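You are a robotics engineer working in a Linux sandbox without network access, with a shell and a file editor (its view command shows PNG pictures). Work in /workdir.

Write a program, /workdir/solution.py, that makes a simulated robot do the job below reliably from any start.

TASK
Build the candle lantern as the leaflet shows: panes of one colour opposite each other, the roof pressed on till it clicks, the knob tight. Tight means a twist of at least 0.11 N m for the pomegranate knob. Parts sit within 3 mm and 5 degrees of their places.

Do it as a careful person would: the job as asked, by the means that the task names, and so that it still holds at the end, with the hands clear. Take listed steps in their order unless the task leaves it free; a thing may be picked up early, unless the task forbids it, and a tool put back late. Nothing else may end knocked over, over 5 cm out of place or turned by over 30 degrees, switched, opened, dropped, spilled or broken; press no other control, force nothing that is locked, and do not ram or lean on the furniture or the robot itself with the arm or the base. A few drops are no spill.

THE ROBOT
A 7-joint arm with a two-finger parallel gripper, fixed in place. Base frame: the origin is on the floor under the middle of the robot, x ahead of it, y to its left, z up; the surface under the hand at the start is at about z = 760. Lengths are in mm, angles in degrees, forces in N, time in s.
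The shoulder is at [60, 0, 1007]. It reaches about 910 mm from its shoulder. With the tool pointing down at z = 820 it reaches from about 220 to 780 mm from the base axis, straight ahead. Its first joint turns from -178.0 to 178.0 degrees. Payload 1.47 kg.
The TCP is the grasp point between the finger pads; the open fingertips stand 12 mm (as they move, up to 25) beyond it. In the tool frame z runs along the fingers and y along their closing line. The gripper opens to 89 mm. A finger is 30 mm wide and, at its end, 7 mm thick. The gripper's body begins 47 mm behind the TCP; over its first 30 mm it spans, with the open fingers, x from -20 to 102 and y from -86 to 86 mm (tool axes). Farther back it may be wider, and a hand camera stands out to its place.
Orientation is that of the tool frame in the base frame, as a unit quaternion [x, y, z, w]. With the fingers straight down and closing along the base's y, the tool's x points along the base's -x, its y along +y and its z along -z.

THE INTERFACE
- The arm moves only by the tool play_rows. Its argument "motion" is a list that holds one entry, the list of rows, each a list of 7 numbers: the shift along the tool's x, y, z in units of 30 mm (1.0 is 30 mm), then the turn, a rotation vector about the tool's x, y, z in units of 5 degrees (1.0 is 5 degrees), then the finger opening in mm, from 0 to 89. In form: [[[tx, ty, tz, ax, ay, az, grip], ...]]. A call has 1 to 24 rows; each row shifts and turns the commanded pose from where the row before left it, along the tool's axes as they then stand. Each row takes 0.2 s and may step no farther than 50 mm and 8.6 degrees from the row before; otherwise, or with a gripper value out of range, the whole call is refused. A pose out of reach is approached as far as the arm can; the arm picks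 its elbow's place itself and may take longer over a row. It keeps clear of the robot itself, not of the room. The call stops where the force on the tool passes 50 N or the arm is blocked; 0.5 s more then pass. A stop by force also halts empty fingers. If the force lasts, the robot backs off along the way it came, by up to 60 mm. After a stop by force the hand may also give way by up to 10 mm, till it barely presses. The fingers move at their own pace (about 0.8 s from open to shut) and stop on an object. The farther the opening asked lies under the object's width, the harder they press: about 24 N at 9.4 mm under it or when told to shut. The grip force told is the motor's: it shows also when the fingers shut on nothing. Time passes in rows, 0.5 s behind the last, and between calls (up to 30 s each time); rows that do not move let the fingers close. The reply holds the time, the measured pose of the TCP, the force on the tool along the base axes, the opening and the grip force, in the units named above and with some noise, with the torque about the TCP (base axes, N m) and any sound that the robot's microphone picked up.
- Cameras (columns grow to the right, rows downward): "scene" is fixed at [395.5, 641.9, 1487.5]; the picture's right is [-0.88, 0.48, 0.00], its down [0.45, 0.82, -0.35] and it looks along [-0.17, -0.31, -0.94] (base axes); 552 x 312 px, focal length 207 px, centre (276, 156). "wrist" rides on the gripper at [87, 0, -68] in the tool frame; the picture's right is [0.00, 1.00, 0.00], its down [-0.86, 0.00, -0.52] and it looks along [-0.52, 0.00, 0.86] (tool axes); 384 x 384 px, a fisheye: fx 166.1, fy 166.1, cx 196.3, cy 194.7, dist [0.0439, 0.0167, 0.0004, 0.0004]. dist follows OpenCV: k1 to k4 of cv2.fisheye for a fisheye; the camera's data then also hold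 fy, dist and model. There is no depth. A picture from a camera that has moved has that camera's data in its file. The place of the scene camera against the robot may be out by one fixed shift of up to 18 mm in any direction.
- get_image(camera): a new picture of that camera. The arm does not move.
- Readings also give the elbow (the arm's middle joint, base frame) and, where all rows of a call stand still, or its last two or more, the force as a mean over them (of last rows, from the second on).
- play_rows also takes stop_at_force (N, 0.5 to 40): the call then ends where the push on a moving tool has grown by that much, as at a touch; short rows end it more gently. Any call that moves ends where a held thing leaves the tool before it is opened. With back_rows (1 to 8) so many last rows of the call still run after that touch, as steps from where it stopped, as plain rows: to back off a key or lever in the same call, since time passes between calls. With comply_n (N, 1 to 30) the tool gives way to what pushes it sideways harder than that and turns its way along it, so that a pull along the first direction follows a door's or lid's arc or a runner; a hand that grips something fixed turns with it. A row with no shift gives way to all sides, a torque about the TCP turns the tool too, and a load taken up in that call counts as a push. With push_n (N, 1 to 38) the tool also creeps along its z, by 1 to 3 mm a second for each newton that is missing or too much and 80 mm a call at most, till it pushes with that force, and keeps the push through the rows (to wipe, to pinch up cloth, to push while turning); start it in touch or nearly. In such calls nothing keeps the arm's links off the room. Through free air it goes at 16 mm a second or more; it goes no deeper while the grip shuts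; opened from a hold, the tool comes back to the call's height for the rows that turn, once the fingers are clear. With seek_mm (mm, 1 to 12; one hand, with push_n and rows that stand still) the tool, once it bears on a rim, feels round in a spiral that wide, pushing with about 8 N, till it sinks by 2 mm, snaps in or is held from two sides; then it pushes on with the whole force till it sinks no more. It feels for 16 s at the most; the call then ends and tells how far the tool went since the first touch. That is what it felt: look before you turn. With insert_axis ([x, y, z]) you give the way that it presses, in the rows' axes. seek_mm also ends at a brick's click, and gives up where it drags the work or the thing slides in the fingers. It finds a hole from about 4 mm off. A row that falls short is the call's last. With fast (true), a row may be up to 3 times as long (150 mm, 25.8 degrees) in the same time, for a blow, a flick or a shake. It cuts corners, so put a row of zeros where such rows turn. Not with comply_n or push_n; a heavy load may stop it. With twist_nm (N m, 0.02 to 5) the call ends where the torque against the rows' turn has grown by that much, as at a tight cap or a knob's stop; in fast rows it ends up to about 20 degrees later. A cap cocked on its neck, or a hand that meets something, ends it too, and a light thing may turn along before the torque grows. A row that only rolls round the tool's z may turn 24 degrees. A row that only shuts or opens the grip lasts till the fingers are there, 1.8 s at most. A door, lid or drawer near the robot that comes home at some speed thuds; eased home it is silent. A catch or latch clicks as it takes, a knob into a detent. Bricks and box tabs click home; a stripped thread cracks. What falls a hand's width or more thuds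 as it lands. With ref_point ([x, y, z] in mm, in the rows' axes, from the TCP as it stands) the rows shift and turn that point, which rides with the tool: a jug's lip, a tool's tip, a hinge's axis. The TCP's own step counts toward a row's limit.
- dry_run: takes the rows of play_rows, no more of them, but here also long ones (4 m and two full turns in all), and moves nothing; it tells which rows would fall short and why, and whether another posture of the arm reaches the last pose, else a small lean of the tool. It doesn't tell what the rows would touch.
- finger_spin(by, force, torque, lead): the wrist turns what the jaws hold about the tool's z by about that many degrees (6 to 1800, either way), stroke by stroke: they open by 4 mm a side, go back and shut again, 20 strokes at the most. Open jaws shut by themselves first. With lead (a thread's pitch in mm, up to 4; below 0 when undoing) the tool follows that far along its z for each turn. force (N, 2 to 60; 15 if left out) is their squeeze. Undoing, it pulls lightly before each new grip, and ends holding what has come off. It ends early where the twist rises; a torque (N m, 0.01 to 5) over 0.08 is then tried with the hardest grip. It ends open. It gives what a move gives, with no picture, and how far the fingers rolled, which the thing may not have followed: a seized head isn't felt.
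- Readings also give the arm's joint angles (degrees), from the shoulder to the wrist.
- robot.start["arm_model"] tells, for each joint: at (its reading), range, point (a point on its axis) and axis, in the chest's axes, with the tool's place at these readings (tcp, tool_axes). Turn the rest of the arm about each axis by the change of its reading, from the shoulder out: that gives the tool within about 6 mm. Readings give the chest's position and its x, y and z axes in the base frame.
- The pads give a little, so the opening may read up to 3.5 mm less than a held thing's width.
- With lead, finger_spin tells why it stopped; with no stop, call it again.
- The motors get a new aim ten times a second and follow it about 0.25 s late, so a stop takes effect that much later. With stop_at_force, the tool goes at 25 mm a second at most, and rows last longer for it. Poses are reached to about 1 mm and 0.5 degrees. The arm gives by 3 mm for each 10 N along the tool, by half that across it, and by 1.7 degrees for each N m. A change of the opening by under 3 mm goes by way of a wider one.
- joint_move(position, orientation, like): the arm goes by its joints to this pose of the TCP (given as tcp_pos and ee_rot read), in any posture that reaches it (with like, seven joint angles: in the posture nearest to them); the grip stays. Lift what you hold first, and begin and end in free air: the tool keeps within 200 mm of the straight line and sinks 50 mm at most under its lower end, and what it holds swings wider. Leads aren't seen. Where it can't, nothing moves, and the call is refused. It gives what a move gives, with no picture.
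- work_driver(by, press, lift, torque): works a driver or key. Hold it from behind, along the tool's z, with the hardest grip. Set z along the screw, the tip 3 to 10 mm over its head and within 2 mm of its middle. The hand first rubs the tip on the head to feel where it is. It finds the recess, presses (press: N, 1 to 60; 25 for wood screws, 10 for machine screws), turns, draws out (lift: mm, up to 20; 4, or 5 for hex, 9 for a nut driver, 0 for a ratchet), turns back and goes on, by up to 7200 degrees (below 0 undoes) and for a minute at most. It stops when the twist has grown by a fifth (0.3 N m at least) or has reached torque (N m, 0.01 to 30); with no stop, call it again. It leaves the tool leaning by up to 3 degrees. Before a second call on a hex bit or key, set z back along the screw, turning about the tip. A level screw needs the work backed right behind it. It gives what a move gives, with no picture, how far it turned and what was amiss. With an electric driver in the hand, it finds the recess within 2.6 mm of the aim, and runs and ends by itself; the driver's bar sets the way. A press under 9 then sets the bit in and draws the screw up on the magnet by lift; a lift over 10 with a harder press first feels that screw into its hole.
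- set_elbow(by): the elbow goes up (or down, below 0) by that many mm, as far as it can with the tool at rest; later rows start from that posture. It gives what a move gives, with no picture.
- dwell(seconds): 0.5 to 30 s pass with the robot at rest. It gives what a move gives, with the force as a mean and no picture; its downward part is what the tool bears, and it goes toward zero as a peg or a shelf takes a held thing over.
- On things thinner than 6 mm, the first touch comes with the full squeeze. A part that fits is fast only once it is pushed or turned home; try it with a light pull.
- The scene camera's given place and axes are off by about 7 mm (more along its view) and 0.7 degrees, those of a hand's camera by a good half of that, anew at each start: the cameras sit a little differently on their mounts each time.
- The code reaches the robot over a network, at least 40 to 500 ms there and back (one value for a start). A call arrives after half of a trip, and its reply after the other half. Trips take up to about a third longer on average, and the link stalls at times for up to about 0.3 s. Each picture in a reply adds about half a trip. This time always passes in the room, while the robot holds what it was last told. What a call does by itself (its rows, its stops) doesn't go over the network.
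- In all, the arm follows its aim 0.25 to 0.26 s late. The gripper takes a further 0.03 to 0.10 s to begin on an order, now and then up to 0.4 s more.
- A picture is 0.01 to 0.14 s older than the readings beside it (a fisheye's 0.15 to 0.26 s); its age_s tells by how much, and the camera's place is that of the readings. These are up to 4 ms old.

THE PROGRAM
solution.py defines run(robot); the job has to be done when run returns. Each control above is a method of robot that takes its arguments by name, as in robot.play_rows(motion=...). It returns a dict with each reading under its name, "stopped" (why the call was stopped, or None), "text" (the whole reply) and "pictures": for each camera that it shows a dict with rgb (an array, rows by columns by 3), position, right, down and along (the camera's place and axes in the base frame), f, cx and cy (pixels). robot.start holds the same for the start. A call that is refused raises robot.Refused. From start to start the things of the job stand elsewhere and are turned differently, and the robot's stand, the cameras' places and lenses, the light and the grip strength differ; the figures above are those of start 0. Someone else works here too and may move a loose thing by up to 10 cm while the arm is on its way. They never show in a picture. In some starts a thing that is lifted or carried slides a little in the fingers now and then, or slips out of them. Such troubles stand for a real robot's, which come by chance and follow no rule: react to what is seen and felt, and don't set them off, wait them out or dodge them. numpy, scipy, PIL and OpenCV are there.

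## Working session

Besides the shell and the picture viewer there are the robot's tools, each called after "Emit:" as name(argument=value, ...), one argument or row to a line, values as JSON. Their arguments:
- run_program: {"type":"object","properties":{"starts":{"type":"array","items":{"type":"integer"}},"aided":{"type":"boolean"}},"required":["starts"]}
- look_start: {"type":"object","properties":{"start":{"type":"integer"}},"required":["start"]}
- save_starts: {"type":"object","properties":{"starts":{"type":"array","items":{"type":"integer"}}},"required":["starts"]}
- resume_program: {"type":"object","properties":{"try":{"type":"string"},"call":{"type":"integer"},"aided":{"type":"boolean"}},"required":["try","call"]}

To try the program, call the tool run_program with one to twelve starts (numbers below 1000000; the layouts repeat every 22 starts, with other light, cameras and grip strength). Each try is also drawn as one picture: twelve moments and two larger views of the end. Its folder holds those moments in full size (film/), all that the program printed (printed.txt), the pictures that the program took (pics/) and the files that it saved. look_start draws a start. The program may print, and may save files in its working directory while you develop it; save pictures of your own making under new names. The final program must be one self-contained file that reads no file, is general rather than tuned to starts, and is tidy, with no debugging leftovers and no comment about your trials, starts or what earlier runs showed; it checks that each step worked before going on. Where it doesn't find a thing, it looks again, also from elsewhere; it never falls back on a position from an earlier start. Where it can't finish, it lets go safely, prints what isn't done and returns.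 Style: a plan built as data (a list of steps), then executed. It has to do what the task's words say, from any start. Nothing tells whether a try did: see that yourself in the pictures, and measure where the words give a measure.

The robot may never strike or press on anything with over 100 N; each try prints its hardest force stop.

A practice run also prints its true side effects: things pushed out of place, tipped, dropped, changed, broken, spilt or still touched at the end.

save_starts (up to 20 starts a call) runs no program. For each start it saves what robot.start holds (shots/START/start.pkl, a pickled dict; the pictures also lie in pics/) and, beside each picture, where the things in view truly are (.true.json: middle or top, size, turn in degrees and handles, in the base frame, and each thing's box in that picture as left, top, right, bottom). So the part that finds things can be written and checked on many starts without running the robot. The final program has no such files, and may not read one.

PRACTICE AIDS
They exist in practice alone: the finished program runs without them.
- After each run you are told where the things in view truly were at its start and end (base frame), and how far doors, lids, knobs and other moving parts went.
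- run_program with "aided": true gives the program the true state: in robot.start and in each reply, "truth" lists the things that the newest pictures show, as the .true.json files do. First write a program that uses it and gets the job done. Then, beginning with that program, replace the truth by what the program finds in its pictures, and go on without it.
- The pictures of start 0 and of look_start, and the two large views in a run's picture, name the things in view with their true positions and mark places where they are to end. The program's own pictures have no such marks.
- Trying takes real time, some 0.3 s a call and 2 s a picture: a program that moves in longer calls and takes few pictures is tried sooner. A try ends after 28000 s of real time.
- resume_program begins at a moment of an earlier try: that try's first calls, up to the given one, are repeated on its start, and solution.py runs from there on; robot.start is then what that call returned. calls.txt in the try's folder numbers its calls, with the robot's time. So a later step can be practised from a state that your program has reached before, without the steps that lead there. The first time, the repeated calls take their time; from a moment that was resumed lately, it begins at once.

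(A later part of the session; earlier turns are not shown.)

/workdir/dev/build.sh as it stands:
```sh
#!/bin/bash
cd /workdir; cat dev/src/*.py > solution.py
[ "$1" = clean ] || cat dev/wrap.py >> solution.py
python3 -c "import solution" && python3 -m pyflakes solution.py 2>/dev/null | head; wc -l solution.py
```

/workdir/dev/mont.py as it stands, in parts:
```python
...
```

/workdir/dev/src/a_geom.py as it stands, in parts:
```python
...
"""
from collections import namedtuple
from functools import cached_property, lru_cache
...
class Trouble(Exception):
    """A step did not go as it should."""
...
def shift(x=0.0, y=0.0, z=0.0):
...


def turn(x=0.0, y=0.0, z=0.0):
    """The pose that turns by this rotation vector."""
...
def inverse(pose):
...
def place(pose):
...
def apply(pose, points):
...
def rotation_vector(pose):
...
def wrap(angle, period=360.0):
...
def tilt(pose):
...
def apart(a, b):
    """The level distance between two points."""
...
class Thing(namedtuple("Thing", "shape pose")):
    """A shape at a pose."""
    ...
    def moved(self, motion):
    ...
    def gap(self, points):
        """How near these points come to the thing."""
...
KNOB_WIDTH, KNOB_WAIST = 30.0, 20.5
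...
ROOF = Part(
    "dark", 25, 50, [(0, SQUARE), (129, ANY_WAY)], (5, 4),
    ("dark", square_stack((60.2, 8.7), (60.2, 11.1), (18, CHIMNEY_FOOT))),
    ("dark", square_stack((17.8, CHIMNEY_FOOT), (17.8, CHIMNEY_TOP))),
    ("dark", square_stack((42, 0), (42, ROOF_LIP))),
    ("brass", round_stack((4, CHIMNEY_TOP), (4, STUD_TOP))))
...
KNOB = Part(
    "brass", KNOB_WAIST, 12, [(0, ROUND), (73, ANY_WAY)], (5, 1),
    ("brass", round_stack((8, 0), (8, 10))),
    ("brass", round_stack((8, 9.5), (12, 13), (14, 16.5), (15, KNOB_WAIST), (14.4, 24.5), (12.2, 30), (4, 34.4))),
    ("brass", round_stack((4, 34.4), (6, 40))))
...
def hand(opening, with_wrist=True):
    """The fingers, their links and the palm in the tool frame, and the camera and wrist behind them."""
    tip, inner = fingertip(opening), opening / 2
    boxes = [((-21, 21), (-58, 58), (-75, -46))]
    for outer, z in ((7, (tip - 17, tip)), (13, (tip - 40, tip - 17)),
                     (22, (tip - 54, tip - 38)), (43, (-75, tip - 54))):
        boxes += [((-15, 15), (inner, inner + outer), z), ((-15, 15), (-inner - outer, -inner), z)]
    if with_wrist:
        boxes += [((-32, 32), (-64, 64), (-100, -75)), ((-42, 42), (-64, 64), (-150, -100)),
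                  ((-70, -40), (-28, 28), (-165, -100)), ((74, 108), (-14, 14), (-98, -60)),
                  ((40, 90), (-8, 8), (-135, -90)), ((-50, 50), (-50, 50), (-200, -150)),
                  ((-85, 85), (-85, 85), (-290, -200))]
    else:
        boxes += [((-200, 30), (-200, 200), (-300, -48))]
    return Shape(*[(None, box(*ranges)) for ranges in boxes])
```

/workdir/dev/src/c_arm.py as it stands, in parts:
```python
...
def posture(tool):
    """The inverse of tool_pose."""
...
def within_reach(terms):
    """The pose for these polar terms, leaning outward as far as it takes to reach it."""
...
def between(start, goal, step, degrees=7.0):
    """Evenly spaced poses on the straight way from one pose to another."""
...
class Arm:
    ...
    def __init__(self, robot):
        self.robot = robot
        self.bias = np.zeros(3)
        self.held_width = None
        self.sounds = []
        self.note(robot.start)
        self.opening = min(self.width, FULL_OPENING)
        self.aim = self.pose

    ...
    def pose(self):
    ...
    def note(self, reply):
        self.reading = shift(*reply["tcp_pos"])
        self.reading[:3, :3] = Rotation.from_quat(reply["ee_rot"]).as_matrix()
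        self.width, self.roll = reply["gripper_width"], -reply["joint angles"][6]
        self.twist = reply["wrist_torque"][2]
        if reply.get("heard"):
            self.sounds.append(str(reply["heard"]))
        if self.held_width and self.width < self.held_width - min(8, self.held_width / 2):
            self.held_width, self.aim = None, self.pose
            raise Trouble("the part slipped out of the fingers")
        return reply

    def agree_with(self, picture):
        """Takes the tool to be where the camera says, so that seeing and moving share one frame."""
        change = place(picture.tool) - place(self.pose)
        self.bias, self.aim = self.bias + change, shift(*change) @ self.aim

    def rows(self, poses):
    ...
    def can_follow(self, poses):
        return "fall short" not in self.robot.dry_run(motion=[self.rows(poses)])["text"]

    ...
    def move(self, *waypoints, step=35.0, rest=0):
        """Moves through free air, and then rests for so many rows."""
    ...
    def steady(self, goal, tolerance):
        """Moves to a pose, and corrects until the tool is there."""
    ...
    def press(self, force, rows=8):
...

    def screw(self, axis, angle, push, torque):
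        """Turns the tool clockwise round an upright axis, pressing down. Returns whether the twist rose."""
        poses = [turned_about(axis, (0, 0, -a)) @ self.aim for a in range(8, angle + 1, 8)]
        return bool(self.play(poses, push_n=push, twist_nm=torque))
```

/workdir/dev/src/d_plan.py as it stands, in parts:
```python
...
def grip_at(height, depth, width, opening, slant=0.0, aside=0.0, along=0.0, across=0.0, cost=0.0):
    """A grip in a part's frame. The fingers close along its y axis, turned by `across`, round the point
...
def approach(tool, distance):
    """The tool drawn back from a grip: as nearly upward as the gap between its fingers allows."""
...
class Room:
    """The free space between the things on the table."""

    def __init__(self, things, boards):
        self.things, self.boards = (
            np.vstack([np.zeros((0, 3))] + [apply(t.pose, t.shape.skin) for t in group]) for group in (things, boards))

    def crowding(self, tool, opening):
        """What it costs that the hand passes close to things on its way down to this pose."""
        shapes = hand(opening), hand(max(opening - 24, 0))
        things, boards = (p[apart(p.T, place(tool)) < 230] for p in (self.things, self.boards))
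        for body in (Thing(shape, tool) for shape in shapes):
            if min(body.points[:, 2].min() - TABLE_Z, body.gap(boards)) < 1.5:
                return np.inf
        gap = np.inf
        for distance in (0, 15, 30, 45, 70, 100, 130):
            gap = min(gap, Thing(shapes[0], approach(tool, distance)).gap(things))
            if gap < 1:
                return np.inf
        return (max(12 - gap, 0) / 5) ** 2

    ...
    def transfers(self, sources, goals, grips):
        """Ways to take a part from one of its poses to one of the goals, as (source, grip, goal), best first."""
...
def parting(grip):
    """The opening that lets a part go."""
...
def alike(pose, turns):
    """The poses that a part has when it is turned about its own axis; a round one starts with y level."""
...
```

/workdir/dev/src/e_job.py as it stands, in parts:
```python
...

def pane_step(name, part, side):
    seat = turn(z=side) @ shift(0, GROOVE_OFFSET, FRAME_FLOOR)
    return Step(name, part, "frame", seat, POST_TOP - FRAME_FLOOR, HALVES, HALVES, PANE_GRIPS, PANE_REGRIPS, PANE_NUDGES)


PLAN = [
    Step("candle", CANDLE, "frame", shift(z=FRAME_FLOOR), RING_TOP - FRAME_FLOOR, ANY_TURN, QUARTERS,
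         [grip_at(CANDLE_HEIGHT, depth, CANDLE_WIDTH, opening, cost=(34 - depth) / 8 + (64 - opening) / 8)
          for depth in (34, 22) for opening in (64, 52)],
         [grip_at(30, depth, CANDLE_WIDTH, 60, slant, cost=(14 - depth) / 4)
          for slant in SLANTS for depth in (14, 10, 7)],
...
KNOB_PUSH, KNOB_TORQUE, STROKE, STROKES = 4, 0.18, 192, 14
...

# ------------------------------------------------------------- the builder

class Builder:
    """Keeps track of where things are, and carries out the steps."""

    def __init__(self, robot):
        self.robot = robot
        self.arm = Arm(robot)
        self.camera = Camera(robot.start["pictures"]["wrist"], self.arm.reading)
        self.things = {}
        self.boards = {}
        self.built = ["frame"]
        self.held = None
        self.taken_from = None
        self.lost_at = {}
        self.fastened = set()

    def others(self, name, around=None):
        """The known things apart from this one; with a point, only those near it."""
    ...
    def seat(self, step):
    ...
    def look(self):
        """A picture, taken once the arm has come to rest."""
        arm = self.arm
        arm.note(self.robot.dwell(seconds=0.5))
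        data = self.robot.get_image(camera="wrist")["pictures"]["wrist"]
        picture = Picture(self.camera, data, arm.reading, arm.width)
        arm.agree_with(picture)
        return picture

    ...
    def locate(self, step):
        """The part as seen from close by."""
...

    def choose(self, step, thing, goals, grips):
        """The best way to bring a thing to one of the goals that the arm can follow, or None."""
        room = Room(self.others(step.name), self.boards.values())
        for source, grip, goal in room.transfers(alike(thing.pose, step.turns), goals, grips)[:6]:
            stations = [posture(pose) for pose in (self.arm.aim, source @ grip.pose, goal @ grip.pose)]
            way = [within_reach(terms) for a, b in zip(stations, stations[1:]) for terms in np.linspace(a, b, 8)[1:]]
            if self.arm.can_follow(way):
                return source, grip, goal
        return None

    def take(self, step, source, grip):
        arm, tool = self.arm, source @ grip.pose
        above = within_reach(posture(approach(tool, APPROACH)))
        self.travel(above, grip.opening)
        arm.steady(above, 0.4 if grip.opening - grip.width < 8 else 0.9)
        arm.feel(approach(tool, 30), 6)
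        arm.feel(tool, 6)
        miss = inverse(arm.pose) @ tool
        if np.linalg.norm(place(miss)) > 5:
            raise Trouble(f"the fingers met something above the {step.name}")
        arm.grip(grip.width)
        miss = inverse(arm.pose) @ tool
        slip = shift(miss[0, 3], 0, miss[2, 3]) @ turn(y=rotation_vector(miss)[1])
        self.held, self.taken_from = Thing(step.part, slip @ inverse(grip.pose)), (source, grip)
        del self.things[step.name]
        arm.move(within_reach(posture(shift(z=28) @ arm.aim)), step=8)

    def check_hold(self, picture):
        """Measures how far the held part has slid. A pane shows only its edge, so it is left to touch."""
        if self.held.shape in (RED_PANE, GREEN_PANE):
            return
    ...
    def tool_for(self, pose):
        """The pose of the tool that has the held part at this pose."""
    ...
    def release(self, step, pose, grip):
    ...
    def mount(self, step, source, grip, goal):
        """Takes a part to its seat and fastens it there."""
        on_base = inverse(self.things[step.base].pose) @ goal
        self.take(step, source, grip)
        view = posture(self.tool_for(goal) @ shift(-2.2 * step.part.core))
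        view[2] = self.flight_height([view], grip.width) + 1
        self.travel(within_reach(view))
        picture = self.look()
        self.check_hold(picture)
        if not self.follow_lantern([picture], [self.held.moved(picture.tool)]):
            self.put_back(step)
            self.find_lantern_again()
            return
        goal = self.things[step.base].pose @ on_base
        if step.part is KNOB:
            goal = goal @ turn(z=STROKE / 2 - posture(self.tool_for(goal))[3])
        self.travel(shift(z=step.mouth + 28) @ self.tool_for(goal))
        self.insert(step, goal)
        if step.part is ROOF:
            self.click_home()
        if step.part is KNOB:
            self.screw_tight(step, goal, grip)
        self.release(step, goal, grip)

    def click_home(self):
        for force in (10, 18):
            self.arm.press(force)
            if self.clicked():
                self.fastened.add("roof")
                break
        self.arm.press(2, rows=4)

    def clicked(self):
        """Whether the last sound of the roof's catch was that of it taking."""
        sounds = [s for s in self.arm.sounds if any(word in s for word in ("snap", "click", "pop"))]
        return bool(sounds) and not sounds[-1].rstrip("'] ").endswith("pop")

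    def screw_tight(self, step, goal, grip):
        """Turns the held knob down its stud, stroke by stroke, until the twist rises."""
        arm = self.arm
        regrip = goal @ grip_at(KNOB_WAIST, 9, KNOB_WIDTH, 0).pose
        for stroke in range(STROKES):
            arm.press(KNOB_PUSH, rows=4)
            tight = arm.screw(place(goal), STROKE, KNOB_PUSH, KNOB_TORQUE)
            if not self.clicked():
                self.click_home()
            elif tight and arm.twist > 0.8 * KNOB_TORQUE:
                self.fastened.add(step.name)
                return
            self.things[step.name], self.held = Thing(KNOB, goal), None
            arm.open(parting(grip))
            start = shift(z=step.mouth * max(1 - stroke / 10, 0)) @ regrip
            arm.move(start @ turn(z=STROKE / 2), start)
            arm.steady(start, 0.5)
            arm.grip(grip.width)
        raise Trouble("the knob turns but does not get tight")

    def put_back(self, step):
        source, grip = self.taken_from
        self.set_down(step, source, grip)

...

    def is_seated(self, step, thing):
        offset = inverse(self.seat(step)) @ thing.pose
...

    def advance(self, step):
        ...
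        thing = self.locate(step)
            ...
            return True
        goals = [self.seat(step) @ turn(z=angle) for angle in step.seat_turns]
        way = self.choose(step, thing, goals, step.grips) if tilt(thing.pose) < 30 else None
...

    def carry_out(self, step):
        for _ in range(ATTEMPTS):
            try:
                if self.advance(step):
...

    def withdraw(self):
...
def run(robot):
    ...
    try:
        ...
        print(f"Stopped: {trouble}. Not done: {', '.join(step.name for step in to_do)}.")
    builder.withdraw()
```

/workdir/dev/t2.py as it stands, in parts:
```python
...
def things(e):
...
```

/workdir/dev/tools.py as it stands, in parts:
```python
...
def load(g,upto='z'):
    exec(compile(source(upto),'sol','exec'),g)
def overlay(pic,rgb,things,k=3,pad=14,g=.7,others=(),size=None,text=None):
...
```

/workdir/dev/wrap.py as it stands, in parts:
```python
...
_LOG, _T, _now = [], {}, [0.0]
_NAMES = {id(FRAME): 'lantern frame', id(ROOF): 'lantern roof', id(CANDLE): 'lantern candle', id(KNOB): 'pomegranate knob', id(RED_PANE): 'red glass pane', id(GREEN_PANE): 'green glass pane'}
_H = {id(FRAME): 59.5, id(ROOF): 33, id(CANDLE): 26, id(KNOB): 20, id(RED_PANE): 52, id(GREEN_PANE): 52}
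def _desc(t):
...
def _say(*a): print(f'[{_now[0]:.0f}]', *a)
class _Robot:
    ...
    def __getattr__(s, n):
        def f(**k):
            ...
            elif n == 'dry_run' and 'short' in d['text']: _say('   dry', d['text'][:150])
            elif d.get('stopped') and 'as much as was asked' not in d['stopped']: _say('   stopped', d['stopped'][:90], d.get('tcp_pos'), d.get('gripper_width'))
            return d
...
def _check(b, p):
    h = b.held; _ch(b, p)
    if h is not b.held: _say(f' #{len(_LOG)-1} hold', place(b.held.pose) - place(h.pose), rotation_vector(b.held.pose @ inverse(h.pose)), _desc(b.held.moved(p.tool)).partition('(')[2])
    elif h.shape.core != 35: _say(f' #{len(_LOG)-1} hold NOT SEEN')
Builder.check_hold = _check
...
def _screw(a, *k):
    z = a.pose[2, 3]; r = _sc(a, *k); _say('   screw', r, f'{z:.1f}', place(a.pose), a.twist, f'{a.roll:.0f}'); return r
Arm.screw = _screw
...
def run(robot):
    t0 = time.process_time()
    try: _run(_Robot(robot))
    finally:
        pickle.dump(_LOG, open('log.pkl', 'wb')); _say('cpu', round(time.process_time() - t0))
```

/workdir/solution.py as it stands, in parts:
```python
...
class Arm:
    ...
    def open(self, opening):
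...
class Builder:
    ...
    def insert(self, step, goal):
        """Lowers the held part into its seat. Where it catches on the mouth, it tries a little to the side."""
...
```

```bash
cd /workdir && python3 - <<'E'
import pickle,sys,cv2,numpy as np
sys.path.insert(0,'dev')
L=pickle.load(open('runs/018_start2/log.pkl','rb'))
for i in (14,17,18,19,20,21,22,27,28):
    print(i,L[i]['t'],[(t['name'][-6:],t['centre'],t['yaw'],t['tilt']) for t in L[i]['truth'] if t['name'] in('lantern frame','lantern roof','pomegranate knob')])
cv2.imwrite('/tmp/a.png',np.hstack([L[i]['rgb'][...,::-1] for i in (17,19,20)]))
E
cat runs/010_start0/printed.txt | cut -c1-200; grep -n "snap\|pop" runs/0*/printed.txt | cut -c1-200; tail -42 runs/010_start0/solution.py
```

```text
14 134.7 [(' frame', [278.0, 380.0, 819.0], -178.0, 0), ('n roof', [278.0, 380.0, 903.0], 2.0, 0), ('e knob', [322.0, 241.0, 780.0], -158.0, 0)]
17 170.3 [(' frame', [278.0, 380.0, 819.0], -178.0, 0), ('n roof', [278.0, 380.0, 903.0], 2.0, 0), ('e knob', [266.0, 356.0, 983.0], -84.0, 0)]
18 532.0 [(' frame', [278.0, 380.0, 819.0], -178.0, 0), ('n roof', [278.0, 380.0, 903.0], 3.0, 0), ('e knob', [278.0, 380.0, 949.0], -89.0, 0)]
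19 538.2 [(' frame', [278.0, 380.0, 819.0], -178.0, 0), ('n roof', [278.0, 380.0, 903.0], 3.0, 0), ('e knob', [278.0, 380.0, 949.0], -89.0, 0)]
20 558.0 [(' frame', [278.0, 380.0, 819.0], -178.0, 0), ('n roof', [266.0, 358.0, 938.0], -29.0, 0), ('e knob', [266.0, 358.0, 984.0], -121.0, 0)]
21 561.7 [(' frame', [278.0, 380.0, 819.0], -178.0, 0), ('n roof', [277.0, 382.0, 943.0], 3.0, 1), ('e knob', [277.0, 381.0, 989.0], -89.0, 1)]
22 576.2 [(' frame', [278.0, 380.0, 819.0], -178.0, 0), ('n roof', [278.0, 380.0, 904.0], 3.0, 0), ('e knob', [278.0, 380.0, 950.0], -89.0, 0)]
27 600.4 [(' frame', [278.0, 380.0, 819.0], -178.0, 0), ('n roof', [278.0, 380.0, 904.0], 3.0, 0), ('e knob', [278.0, 380.0, 950.0], -89.0, 0)]
28 616.9 [(' frame', [278.0, 380.0, 819.0], -178.0, 0), ('n roof', [265.0, 357.0, 940.0], 10.0, 0), ('e knob', [265.0, 357.0, 986.0], -82.0, 0)]
start: t170.2 p[371.5 484.5 949.3] F[0.7, -0.5, -0.8] M[-0.03, 0.03, 0.02] w36.2 g24.7 
settled 5: t176.2 p[373.2 488.1 949.3] F[0.0, 0.1, -1.5] M[0.01, 0.02, 0.0] w36.2 g24.3 
   EXTRA {'heard': 'snap', 'stopped in row 10': "the force on the tool changed by as much as was asked; the commanded pose now lies on the row's line, as far along as the tool got"} [372.9 487.2 934.7
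stopped: t179.2 p[372.9 487.2 934.7] F[0.5, 0.1, -2.0] M[-0.08, -0.1, 0.03] w36.2 g23.6 heard: snap | stopped in row 10: FORCE
roof touch: t179.2 p[372.9 487.2 934.7] F[0.5, 0.1, -2.0] M[-0.08, -0.1, 0.03] w36.2 g23.6 heard: snap | stopped in row 10: FORCE
push 3: t181.1 p[372.9 487.  934.7] F[-0.1, 0.6, 0.8] M[-0.24, -0.1, 0.0] w36.2 g23.9 mean force: [-1.05, -1.73, 1.72]
push 5: t183.1 p[372.9 487.  934.7] F[-0.3, 0.5, 2.3] M[-0.22, -0.07, -0.06] w36.2 g24.5 mean force: [-0.85, -0.88, 3.34]
push 8: t185.1 p[372.9 487.1 934.7] F[-2.9, -3.2, 6.0] M[-0.24, -0.08, -0.03] w36.2 g24.4 mean force: [-2.36, -3.25, 5.91]
push 12: t187.0 p[373.  487.1 934.7] F[-3.6, -6.4, 10.5] M[-0.29, -0.03, 0.0] w36.2 g23.8 mean force: [-3.18, -4.89, 9.91]
push 16: t189.0 p[373.  487.  934.7] F[-4.5, -7.0, 15.8] M[-0.34, 0.05, 0.02] w36.2 g24.0 mean force: [-4.36, -6.66, 14.07]
{'name': 'lantern roof', 'centre': [372.0, 486.0, 903.0], 'size': [120.0, 120.0, 66.0], 'yaw': -46.0, 'tilt': 0, 'foot_top_z': [870.0, 936.0]}
relax: t191.0 p[373.  487.  934.7] F[1.0, 0.7, -1.8] M[-0.04, -0.11, -0.04] w36.2 g23.8 mean force: [-0.47, -0.61, 2.98]
pull: t193.1 p[373.  487.  934.7] F[-0.5, 0.5, -5.6] M[-0.07, -0.09, -0.06] w36.2 g23.8 mean force: [0.32, 0.64, -5.36]
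   EXTRA {'heard': 'pop'} [373.6 487.9 938.5] [0.4, -0.5, -0.4]
pull: t195.2 p[373.6 487.9 938.5] F[0.4, -0.5, -0.4] M[-0.01, -0.06, 0.01] w36.2 g23.8 mean force: [-1.26, -1.41, -1.28] | heard: pop
pull: t197.5 p[373.6 487.8 939. ] F[0.4, 0.0, -0.7] M[0.01, -0.03, -0.03] w36.2 g24.2 mean force: [-0.17, -0.35, -1.44]
pull: t199.6 p[373.6 488.  940.3] F[-0.8, 0.1, -1.0] M[0.0, 0.02, 0.04] w36.2 g23.8 mean force: [-0.1, 0.09, -1.53]
pull: t201.8 p[373.6 487.8 942.3] F[-0.6, 0.9, -0.7] M[-0.02, 0.0, -0.02] w36.2 g23.5 mean force: [-0.06, 0.17, -1.3]
   EXTRA {'heard': 'snap'} [373.1 487.3 934.8] [-2.8, -3.2, -1.7]
back: t202.8 p[373.1 487.3 934.8] F[-2.8, -3.2, -1.7] M[0.05, -0.29, -0.03] w36.2 g23.8 heard: snap
{'name': 'lantern roof', 'centre': [372.0, 486.0, 903.0], 'size': [120.0, 120.0, 66.0], 'yaw': -46.0, 'tilt': 0, 'foot_top_z': [870.0, 936.0]}
settled 4: t214.2 p[328.3 256.  840.1] F[0.2, 1.1, 0.9] M[0.02, -0.02, 0.0] w50.3 g0.0 
knob grip: t216.7 p[327.5 256.2 794.9] F[-0.7, -0.5, -0.1] M[0.01, 0.02, 0.03] w29.5 g24.3 mean force: [0.23, -0.22, 0.09]
lifted: t220.4 p[ 327.1  256.1 1019.3] F[-0.1, -0.3, -0.7] M[0.0, 0.02, -0.01] w29.5 g23.9 mean force: [0.04, -0.05, -0.9]
settled 5: t230.2 p[372.1 484.4 975.5] F[0.1, -0.7, -1.1] M[-0.02, 0.0, 0.0] w29.5 g24.1 
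   EXTRA {'stopped in row 4': "the force on the tool changed by as much as was asked; the commanded pose now lies on the row's line, as far along as the tool got"} [371.8 485.9 970.8] [1.4, 2.4, -0.8]
stopped: t232.2 p[371.8 485.9 970.8] F[1.4, 2.4, -0.8] M[0.02, 0.0, -0.01] w29.5 g24.4 stopped in row 4: FORCE
knob touch: t232.2 p[371.8 485.9 970.8] F[1.4, 2.4, -0.8] M[0.02, 0.0, -0.01] w29.5 g24.4 stopped in row 4: FORCE
{'name': 'pomegranate knob', 'centre': [372.0, 486.0, 956.0], 'size': [30.0, 30.0, 40.0], 'yaw': 147.0, 'tilt': 0, 'foot_top_z': [936.0, 976.0]}
runs/010_start0/printed.txt:3:   EXTRA {'heard': 'snap', 'stopped in row 10': "the force on the tool changed by as much as was asked; the commanded pose now lies on the row's line, as far along as the
runs/010_start0/printed.txt:4:stopped: t179.2 p[372.9 487.2 934.7] F[0.5, 0.1, -2.0] M[-0.08, -0.1, 0.03] w36.2 g23.6 heard: snap | stopped in row 10: FORCE
runs/010_start0/printed.txt:5:roof touch: t179.2 p[372.9 487.2 934.7] F[0.5, 0.1, -2.0] M[-0.08, -0.1, 0.03] w36.2 g23.6 heard: snap | stopped in row 10: FORCE
runs/010_start0/printed.txt:14:   EXTRA {'heard': 'pop'} [373.6 487.9 938.5] [0.4, -0.5, -0.4]
runs/010_start0/printed.txt:15:pull: t195.2 p[373.6 487.9 938.5] F[0.4, -0.5, -0.4] M[-0.01, -0.06, 0.01] w36.2 g23.8 mean force: [-1.26, -1.41, -1.28] | heard: pop
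runs/010_start0/printed.txt:19:   EXTRA {'heard': 'snap'} [373.1 487.3 934.8] [-2.8, -3.2, -1.7]
runs/010_start0/printed.txt:20:back: t202.8 p[373.1 487.3 934.8] F[-2.8, -3.2, -1.7] M[0.05, -0.29, -0.03] w36.2 g23.8 heard: snap
runs/011_start0/printed.txt:1:start: t229.9 p[371.5 485.1 969.8] F[0.8, -0.3, -1.3] M[-0.02, 0.03, 0.03] w29.8 g24.7 heard: pop | stopped in row 4: FORCE
runs/016_start0/printed.txt:27:[471]    heard snap [371.2, 485.6, 934.4]
runs/016_start0/printed.txt:33:[566]    heard pop [371.3, 485.9, 964.3]
runs/018_start1/printed.txt:5:[144]    heard snap [303.9, 399.8, 935.8]
runs/018_start2/printed.txt:5:[121]    heard snap [277.4, 380.6, 934.8]
runs/018_start2/printed.txt:10:[179]    heard pop [279.3, 379.1, 967.1]
        for i in range(0,n,24):
            r=s.play(s.rows(poses[i:i+24],s.grip),**k)
            if r['stopped'] or 'out of reach' in r['text']: s.say('stopped'); break
        return r
    def shot(s,tag,cam='wrist'):
        d=s.r.get_image(camera=cam); pic=d['pictures'][cam]; s.truth(d)
        s.log.append(dict(tag=tag,p=s.p,R=s.R,pic=pic,w=s.d['gripper_width'],truth=d.get('truth')))
        return pic
    def save(s,name): pickle.dump(s.log,open(name,'wb'))
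    def cam_at(s,c,R): return s.go(np.array(c,float)-R@[87,0,-68],R)
    def at(s,n): return np.array(s.T[n]['centre'],float)

def settle(a,p,R,tol=.45):
    for i in range(6):
        a.go(p,R)
        if np.linalg.norm((np.array(p)-a.p)[:2])<tol: break
    a.say(f'settled {i}')
def run(robot):
    a=Arm(robot); a.grip=0
    try: work(a,robot)
    finally: a.save('e5.pkl')
def work(a,robot):
    F=np.array([371.6,485.9]); y=best_psi(F,-135.5,90); UP=1020
    a.say('start')
    settle(a,[373.6,487.6,950],down(y))
    a.go(a.cp-[0,0,25],step=2,stop_at_force=3); a.say('roof touch')
    for n in (3,5,8,12,16):
        a.still(6,0,push_n=n); a.say(f'push {n}')
    a.shot('r in'); print(a.T['lantern roof'])
    a.still(4,0,push_n=2); a.say('relax')
    a.contact=True
    for i in range(5):
        a.go(a.cp+[0,0,1.5]); a.still(2); a.say('pull')
    a.go(a.cp-[0,0,7.5]); a.say('back')
    a.contact=False
    a.still(1,56); a.sync(); a.go([*F,UP],down(y)); a.shot('r done'); print(a.T['lantern roof'])
    P=np.array([328,256,780.]); psi=best_psi(P,0,1)
    a.go([P[0],P[1],UP],down(psi),grip=50); a.shot('k'); P=a.at('pomegranate knob')
    settle(a,[P[0],P[1],840],down(psi)); a.go([P[0],P[1],795]); a.still(1,0); a.say('knob grip'); a.shot('k held'); off=a.R.T@(P-a.p)
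    a.go([P[0],P[1],UP]); a.still(3); a.say('lifted'); a.shot('k held')
    a.go([*F,UP],down(y)); settle(a,np.r_[F,936+20+5]-down(y)@[off[0],0,off[2]],down(y)); a.shot('k over')
    a.go(a.cp-[0,0,20],step=2,stop_at_force=3); a.say('knob touch'); a.shot('k on'); print(a.T['pomegranate knob'])
```

```bash
cd /workdir && awk '$2>165 && $2<215' runs/018_start2/calls.txt; cat > solution.py <<'E'
import numpy as np
from scipy.spatial.transform import Rotation as Rot
def say(tag,d): print(tag, d['time_s'], d['tcp_pos'], d['force'], d.get('mean force'), d['wrist_torque'], d['gripper_width'], d.get('heard'), (d.get('stopped') or '')[:20])
def truth(robot):
    d=robot.get_image(camera='wrist')
    t=d['truth']; t=t['things'] if isinstance(t,dict) else t
    print([(x['centre'],x['yaw'],x['tilt']) for x in t if 'knob' in x['name'] or x['name'] in('lantern roof','lantern frame')])
def run(robot):
    d=robot.start; say('start',d); truth(robot)
    R=Rot.from_quat(d['ee_rot']).as_matrix()
    def mv(v,n=3,**k): return robot.play_rows(motion=[[[*(R.T@np.array(v)/30).tolist(),0,0,0,0]]+[[0,0,0,0,0,0,0]]*n],**k)
    say('down',mv([0,0,-2.5]))
    for i in range(14):
        d=mv([0,0,-.5]); say('down',d)
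        if d.get('heard'): truth(robot)
    truth(robot)
    for i in range(12):
        d=mv([0,0,1]); say('up',d)
    truth(robot)
E
```

```text
87 165.3 s play_rows
88 169.2 s play_rows
89 170.3 s dwell
90 170.4 s get_image
91 175.9 s play_rows
92 177.3 s play_rows
93 179.0 s play_rows
94 180.4 s play_rows
95 185.9 s play_rows
96 188.1 s play_rows
97 190.3 s play_rows
98 191.7 s play_rows
99 192.7 s play_rows
100 198.1 s play_rows
101 199.5 s play_rows
102 200.7 s play_rows
103 201.9 s play_rows
104 203.3 s play_rows
105 208.7 s play_rows
106 210.9 s play_rows
107 213.1 s play_rows
108 214.5 s play_rows
```

Emit:
resume_program(
  try="018_start2",
  call=92,
  aided=true,
)

```text
start 2: the program ran to its end; ended at 215 s after 31 calls; force stops 0; side effects: lantern knob is still touched; picture: runs/019_start2/film.png
truly, at the start (base frame, mm): lantern frame middle [278.0, 380.0, 819.0], turned -178.0 degrees; lantern candle middle [425.0, 340.0, 786.0], turned 102.0 degrees; red glass pane middle [80.0, 545.0, 821.0], turned -46.0 degrees; green glass pane middle [122.0, 585.0, 821.0], turned -46.0 degrees; red glass pane middle [205.0, 666.0, 821.0], turned -46.0 degrees; green glass pane middle [164.0, 626.0, 821.0], turned -46.0 degrees; lantern roof middle [491.0, 197.0, 802.0], turned -49.0 degrees; pomegranate knob middle [322.0, 241.0, 780.0], turned -158.0 degrees; glass pane board middle [143.0, 606.0, 773.0], turned -46.0 degrees
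truly, at the end (base frame, mm): lantern frame middle [278.0, 380.0, 819.0], turned -178.0 degrees; lantern candle middle [425.0, 340.0, 786.0], turned 102.0 degrees; red glass pane middle [80.0, 545.0, 821.0], turned -46.0 degrees; green glass pane middle [122.0, 585.0, 821.0], turned -46.0 degrees; red glass pane middle [205.0, 666.0, 821.0], turned -46.0 degrees; green glass pane middle [164.0, 626.0, 821.0], turned -46.0 degrees; lantern roof middle [279.0, 379.0, 912.0], turned 2.0 degrees; pomegranate knob middle [279.0, 379.0, 965.0], turned 7.0 degrees; lantern roof board middle [484.0, 216.0, 764.0], turned -45.0 degrees; glass pane board middle [143.0, 606.0, 773.0], turned -46.0 degrees; lantern leaflet middle [643.0, 502.0, 893.0], turned -45.0 degrees
.6, -0.3, -0.2] [0.13, -0.09, -1.07] [0.0, 0.02, -0.01] 29.4 None 
down 186.2 [279.0, 378.8, 968.5] [-0.5, -0.2, -0.5] [-0.52, 0.44, -0.57] [0.03, 0.02, -0.02] 29.4 None 
down 187.6 [278.8, 378.9, 967.8] [-0.3, 0.4, -1.0] [-0.22, 0.16, -0.53] [0.0, 0.01, -0.02] 29.4 None 
down 189.0 [278.9, 379.0, 966.4] [-0.8, -0.5, -0.5] [-0.68, 0.57, -0.84] [-0.06, -0.04, -0.03] 29.4 pop 
[([278.0, 380.0, 819.0], -178.0, 0), ([278.0, 379.0, 903.0], 2.0, 0), ([278.0, 379.0, 956.0], 7.0, 0)]
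down 190.5 [278.9, 379.0, 966.4] [-0.5, -0.4, -0.3] [-0.64, 0.15, -0.91] [-0.03, 0.03, 0.03] 29.4 None 
down 191.9 [278.9, 379.0, 966.4] [-0.1, 0.3, -0.6] [-0.19, -0.05, -0.16] [-0.01, -0.03, -0.01] 29.4 None 
down 193.3 [279.1, 378.7, 966.4] [-1.7, 2.7, 2.9] [-1.36, 1.57, 2.2] [-0.03, 0.03, -0.03] 29.4 None 
down 194.7 [279.1, 378.7, 966.4] [-0.9, 1.3, 2.7] [-0.8, 0.99, 2.52] [-0.03, -0.01, 0.02] 29.4 None 
down 196.1 [279.1, 378.7, 966.4] [-1.6, 0.2, 4.8] [-1.8, 0.16, 4.45] [-0.03, 0.0, 0.02] 29.4 None 
down 197.5 [279.1, 378.7, 966.4] [-1.2, 0.4, 4.6] [-1.54, -0.16, 4.41] [-0.05, 0.04, -0.01] 29.4 None 
[([278.0, 380.0, 819.0], -178.0, 0), ([278.0, 379.0, 903.0], 2.0, 0), ([278.0, 379.0, 956.0], 7.0, 0)]
up 199.1 [279.1, 378.7, 966.4] [-1.1, 0.9, 4.6] [-1.39, -0.16, 4.45] [-0.07, 0.05, 0.02] 29.4 None 
up 200.4 [279.1, 378.7, 966.4] [-1.4, 1.5, 2.5] [-0.95, 0.68, 2.84] [-0.01, 0.02, 0.02] 29.4 None 
up 201.9 [279.1, 378.7, 966.4] [-0.7, 1.3, 0.0] [-0.58, 0.82, 0.3] [0.01, -0.02, -0.01] 29.4 None 
up 203.2 [278.9, 378.7, 968.0] [-0.4, 0.6, -2.0] [-0.49, 0.63, -2.06] [0.04, 0.04, 0.01] 29.4 None 
up 204.7 [279.4, 379.2, 968.2] [-1.1, 0.6, -2.4] [-1.18, 0.03, -2.09] [0.02, 0.1, 0.0] 29.4 None 
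up 206.0 [279.3, 379.4, 969.3] [-1.3, -0.4, -2.8] [-0.84, -0.05, -2.17] [0.01, 0.04, -0.01] 29.4 None 
up 207.4 [279.5, 378.5, 970.6] [-0.8, 0.0, -2.4] [-0.98, 0.23, -2.55] [0.03, 0.08, 0.01] 29.4 None 
up 208.8 [279.4, 378.5, 970.8] [-0.5, 0.2, -2.2] [-0.72, -0.02, -2.4] [-0.01, 0.04, 0.04] 29.4 None 
up 210.2 [279.3, 378.3, 972.4] [-0.1, 0.1, -3.1] [0.24, 0.09, -2.35] [-0.01, 0.0, -0.01] 29.4 None 
up 211.6 [279.6, 378.5, 973.3] [0.0, -0.4, -2.7] [0.26, -0.07, -2.44] [-0.01, 0.0, 0.0] 29.4 None 
up 213.0 [279.4, 378.5, 974.8] [0.0, 0.2, -2.6] [0.06, 0.16, -2.57] [0.02, 0.0, -0.02] 29.4 None 
up 214.4 [279.3, 378.4, 975.9] [0.7, 0.3, -3.2] [-0.31, -0.03, -2.29] [-0.01, 0.04, -0.01] 29.4 None 
[([278.0, 380.0, 819.0], -178.0, 0), ([279.0, 379.0, 912.0], 2.0, 0), ([279.0, 379.0, 965.0], 7.0, 0)]
```

```bash
cd /workdir && cat >> dev/tools.py <<'E'
def runlog(g,run):
    """Pictures of a wrapped run, rebuilt with the camera as it was at the end."""
    import json
    L=pickle.load(open(f'/workdir/runs/{run}/log.pkl','rb'))
    js=sorted(f for f in glob.glob(f'/workdir/runs/{run}/pics/*wrist.json'))
    d=json.load(open(js[0])); d=dict(d,rgb=L[0]['rgb'])
    for k,v in (('fx','f'),('focal','f'),('focal_px','f')):
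        if k in d and 'f' not in d: d['f']=d[k]
    def data(e): return dict(d,rgb=e['rgb'],position=e['told'][:3,3],right=e['told'][:3,0],down=e['told'][:3,1],along=e['told'][:3,2])
    cam=g['Camera'](data(L[0]),L[0]['reading']); cam.mount,cam.correction,cam.gain=L[-1]['mount'],L[-1]['corr'],L[-1]['gain']
    return L,[g['Picture'](cam,data(e),e['reading'],e['w']) for e in L],cam
def things_of(g,e):
    sh={s.name:s.part for s in g['ALL_STEPS']}; sh.update(frame=g['FRAME'],rack=g['HOLDERS'])
    return {k:g['Thing'](sh[k],v) for k,v in e['things'].items()},{k:g['Thing'](g['BOARD'],v) for k,v in e['boards'].items()}
E
sed -i "s/    exec(compile(source(upto),'sol','exec'),g)/    exec(compile(source(upto),'sol','exec'),g); g['ALL_STEPS']=list(g.get('PLAN',[]))/" dev/tools.py
ls runs/018_start1/pics | head -4; cat runs/018_start1/pics/$(ls runs/018_start1/pics | grep wrist.json | head -1); cat > dev/t9.py <<'E'
from tools import *
load(globals())
L,P,cam=runlog(globals(),'018_start1')
for i in (17,19,21):
    T,B=things_of(globals(),L[i]); step=PLAN[-1]
    room=Room([v for k,v in T.items() if k!='knob'],B.values())
    goals=[T['roof'].pose@step.seat@turn(z=a) for a in step.seat_turns]
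    s,g,goal=room.transfers(alike(T['knob'].pose,step.turns),goals,step.grips)[0]
    tool=s@g.pose; print(posture(tool),g.opening,room.crowding(tool,g.opening))
    tool=shift(z=6)@tool
    loc=apply(inverse(tool),room.things)
    H=hand(g.opening)
    d=np.min([(f[:,:3]@loc.T+f[:,3:]).max(0) for f in H.faces],0); j=np.argsort(d)[:400:60]; print(np.c_[loc[j],d[j]])
E
cd dev; python3 t9.py
```

```text
000_scene.json
000_scene.png
000_wrist.json
000_wrist.png
{"position": [355.3, 298.1, 1106.3], "right": [-0.0005, 1.0, 0.0009], "down": [0.856, 0.0001, 0.5171], "along": [0.5171, 0.001, -0.856], "f": 166.1, "cx": 196.3, "cy": 194.7, "fy": 166.1, "dist": [0.0439, 0.0167, 0.0004, 0.0004], "model": "fisheye", "age_s": 0.212}[377.57  66.59 799.56 137.67   0.     0.04] 52 4.251127460732121
[[ -70.96   31.72  -96.16    3.84]
 [ -81.94   23.64 -100.62   11.94]
 [ -47.46   -5.94  -73.79   15.46]
 [ -58.53   49.32  -82.77   17.23]
 [ -49.73   43.12  -73.83   17.73]
 [ -52.22   -5.22  -73.79   20.22]
 [ -53.42   40.89  -63.72   21.42]]
[377.34  66.61 798.76 144.    -0.02  -0.03] 52 4.361158524227699
[[ -73.95   28.57  -96.91    3.95]
 [ -65.08    8.96  -87.94   12.06]
 [ -68.57   42.84  -83.52   16.48]
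 [ -49.89   27.65  -79.02   17.89]
 [ -89.2   -15.56 -120.26   19.2 ]
 [ -53.07   47.86  -69.36   21.07]
 [ -54.7    27.85  -74.55   22.7 ]]
[377.15  66.62 799.24 139.86   0.     0.01] 52 3.761012476781542
[[ -72.3    29.    -96.15    3.85]
 [ -44.6    59.83  -73.83   12.6 ]
 [ -86.47   22.04 -105.08   16.47]
 [ -65.47  -39.6   -82.68   17.32]
 [ -50.56   42.76  -58.83   18.56]
 [ -52.67  -11.96  -78.23   20.67]
 [ -91.99   26.36 -100.61   21.99]]
```

```bash
cd /workdir && python3 - <<'E'
p='dev/src/a_geom.py'; s=open(p).read()
old=s[s.index("        boxes += [((-32, 32), (-64, 64), (-100, -75))"):s.index("    else:\n        boxes += [((-200")]
s=s.replace(old,'''        boxes += [((-38, 38), (-66, 66), (-100, -73)), ((-46, 46), (-66, 66), (-150, -100)),
                  ((-78, -40), (-34, 34), (-165, -92)), ((72, 110), (-16, 16), (-98, -58)),
                  ((40, 92), (-10, 10), (-135, -88)), ((-54, 54), (-54, 54), (-200, -150)),
                  ((-85, 85), (-85, 85), (-290, -200))]
''')
s=s.replace('from collections import namedtuple','import re\nfrom collections import namedtuple')
open(p,'w').write(s)

p='dev/src/c_arm.py'; s=open(p).read()
s=s.replace('''        self.twist = reply["wrist_torque"][2]
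''','')
s=s.replace('''        self.sounds = []
''','''        self.clicked = False
''')
s=s.replace('''        if reply.get("heard"):
            self.sounds.append(str(reply["heard"]))
''','''        self.listen(reply)
''')
s=s.replace('''    def agree_with(''','''    def listen(self, reply):
        """Follows the roof's catch by ear: it snaps as it takes, and pops as it lets go."""
        for sound in re.findall("snap|click|pop", str(reply.get("heard"))):
            self.clicked = sound != "pop"
        return reply

    def agree_with(''')
s=s.replace('''self.robot.dry_run(motion=[self.rows(poses)])["text"]''','''self.listen(self.robot.dry_run(motion=[self.rows(poses)]))["text"]''')
s=s.replace('''    def screw(self, axis, angle, push, torque):''','''    def screw(self, axis, angle, push, torque):''')
open(p,'w').write(s)

p='dev/src/d_plan.py'; s=open(p).read()
s=s.replace('''    """The free space between the things on the table."""

    def __init__(self, things, boards):
''','''    """The free space between the things on the table, less a margin."""

    def __init__(self, things, boards, margin):
        self.margin = margin
''')
s=s.replace('''approach(tool, distance)).gap(things))''','''approach(tool, distance)).gap(things) - self.margin)''')
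open(p,'w').write(s)

p='dev/src/e_job.py'; s=open(p).read()
s=s.replace('''        self.fastened = set()
''','''        self.knob_tight = False
        self.margin = 0
''')
s=s.replace('''self.robot.get_image(camera="wrist")["pictures"]''','''arm.listen(self.robot.get_image(camera="wrist"))["pictures"]''')
s=s.replace('''    def choose(self, step, thing, goals, grips):
        """The best way to bring a thing to one of the goals that the arm can follow, or None."""
        room = Room(self.others(step.name), self.boards.values())
        for source, grip, goal in room.transfers(''','''    def room(self, step):
        return Room(self.others(step.name), self.boards.values(), self.margin)

    def choose(self, step, thing, goals, grips):
        """The best way to bring a thing to one of the goals that the arm can follow, or None."""
        for source, grip, goal in self.room(step).transfers(''')
s=s.replace('''            room = Room(self.others(step.name), self.boards.values())
''','''            room = self.room(step)
''')
s=s.replace('''    def take(self, step, source, grip):
        arm, tool''','''    def grasp(self, step, source, grip):
        arm, tool''')
s=s.replace('''            raise Trouble(f"the fingers met something above the {step.name}")''','''            self.margin += 3
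            raise Trouble(f"the hand met something above the {step.name}")''')
s=s.replace('''        del self.things[step.name]
        arm.move(within_reach(posture(shift(z=28) @ arm.aim)), step=8)
''','''        del self.things[step.name]

    def take(self, step, source, grip):
        self.grasp(step, source, grip)
        self.arm.move(within_reach(posture(shift(z=28) @ self.arm.aim)), step=8)
''')
s=s.replace('''            goal = goal @ turn(z=STROKE / 2 - posture(self.tool_for(goal))[3])
''','''            goal = wound_back(goal, grip)
''')
old=s[s.index('    def click_home('):s.index('    def put_back(')]
new='''    def click_home(self):
        """Presses the roof on. A catch that has let go takes again only after the roof was lifted a little."""
        arm = self.arm
        for lift, force in ((0, 10), (7, 12), (9, 18)):
            if lift:
                arm.move(shift(z=lift) @ arm.aim, step=3, rest=2)
            arm.press(force)
            arm.press(2, rows=4)
            if arm.clicked:
                return
        raise Trouble("the roof does not click")

    def screw_tight(self, step, goal, grip):
        """Turns the held knob down its stud, stroke by stroke, until two strokes running end at the full twist."""
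        arm, stops = self.arm, 0
        self.things[step.name], self.held = Thing(KNOB, goal), None
        for stroke in range(STROKES):
            if not arm.clicked:
                self.click_home()
            arm.press(KNOB_PUSH, rows=4)
            stopped = arm.screw(place(goal), STROKE, KNOB_PUSH, KNOB_TORQUE)
            stops = stops + 1 if stopped and arm.clicked else 0
            if stops == 2:
                self.knob_tight = True
                return
            arm.open(parting(grip))
            start = shift(z=step.mouth * max(1 - stroke / 10, 0)) @ goal @ KNOB_TURNING.pose
            arm.move(between(start, arm.aim, np.inf, 1)[0], start)
            arm.steady(start, 0.5)
            arm.grip(grip.width)
        raise Trouble("the knob turns but does not get tight")

'''
new=new.replace("            arm.move(between(start, arm.aim, np.inf, 1)[0], start)\n","            arm.move(start @ turn(z=(posture(start)[3] - arm.roll) / 2), start)\n")
s=s.replace(old,new)
old=s[s.index('    def is_seated('):s.index('        goals = [self.seat(step) @ turn(z=angle)')]
new='''    def is_seated(self, step, thing, slack=0.0):
        offset = inverse(self.seat(step)) @ thing.pose
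        return apart(place(offset), (0, 0)) < 2.5 and -3 < offset[2, 3] < 3 + slack and tilt(offset) < 4

    def is_fast(self, step):
        """Whether the roof has clicked and the knob is tight, as far as this step calls for it."""
        return (step.part not in (ROOF, KNOB) or self.arm.clicked) and (step.part is not KNOB or self.knob_tight)

    def advance(self, step):
        """Looks at a part and does the next thing that it needs. Returns whether it needed nothing."""
        thing = self.locate(step)
        if self.is_seated(step, thing) and self.is_fast(step):
            self.built.append(step.name)
            return True
        if step.part is KNOB and self.is_seated(step, thing, step.mouth):
            goal = wound_back(self.seat(step), KNOB_TURNING)
            self.grasp(step, shift(z=thing.pose[2, 3] - goal[2, 3]) @ goal, KNOB_TURNING)
            self.screw_tight(step, goal, KNOB_TURNING)
            self.release(step, goal, KNOB_TURNING)
            return False
'''
s=s.replace(old,new)
s=s.replace('''    def carry_out(self, step):
''','''    def carry_out(self, step):
        self.margin = 0
''')
s=s.replace('''

def pane_step(''','''KNOB_TURNING = grip_at(KNOB_WAIST, 9, KNOB_WIDTH, 52)


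def pane_step(''')
s=s.replace('''

# ------------------------------------------------------------- the builder
''','''

# ------------------------------------------------------------- the builder

def wound_back(knob, grip):
    """The knob's pose turned about its axis so that the wrist has a whole stroke before it."""
    return knob @ turn(z=STROKE / 2 - posture(knob @ grip.pose)[3])

''')
s=s.replace('''    builder.withdraw()
''','''    try:
        builder.withdraw()
    except (Trouble, robot.Refused) as trouble:
        print(f"The hand could not be drawn back all the way: {trouble}.")
''')
open(p,'w').write(s)
p='dev/wrap.py'; s=open(p).read()
s=s.replace("place(a.pose), a.twist, f'{a.roll:.0f}'); return r","place(a.pose), f'{a.roll:.0f}'); return r")
s=s.replace("""    if h is not b.held: _say(f' #{len(_LOG)-1} hold', place(b.held.pose) - place(h.pose), rotation_vector(b.held.pose @ inverse(h.pose)), _desc(b.held.moved(p.tool)).partition('(')[2])""",
"""    tr = [x for x in _T.get('last', []) if x['name'] == _NAMES[id(h.shape)]]
    c = apply(p.tool @ h.pose, (0, 0, _H[id(h.shape)])); x = min(tr, key=lambda x: np.linalg.norm(c - x['centre'])) if tr else None
    true = (x['centre'] - c) @ p.tool[:3, :3] if x else None
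    if h is not b.held or x: _say(f' #{len(_LOG)-1} hold', apply(b.held.pose, (0, 0, _H[id(h.shape)])) - apply(h.pose, (0, 0, _H[id(h.shape)])), rotation_vector(b.held.pose @ inverse(h.pose)), 'true', true, x and x['tilt'])""")
s=s.replace("    elif h.shape.core != 35:","    if h is b.held and h.shape.core != 35:")
s=s.replace("'as much as was asked' not in d['stopped']","'as much as was asked' not in d['stopped'] and 'torque grew' not in d['stopped']")
s=s.replace("_say('cpu', round(time.process_time() - t0))","_say('cpu', round(time.process_time() - t0), 'real', round(time.time() - t1))").replace("t0 = time.process_time()","t0 = time.process_time(); t1 = time.time()")
open(p,'w').write(s)
E
dev/build.sh
```

```text
1388 solution.py
```

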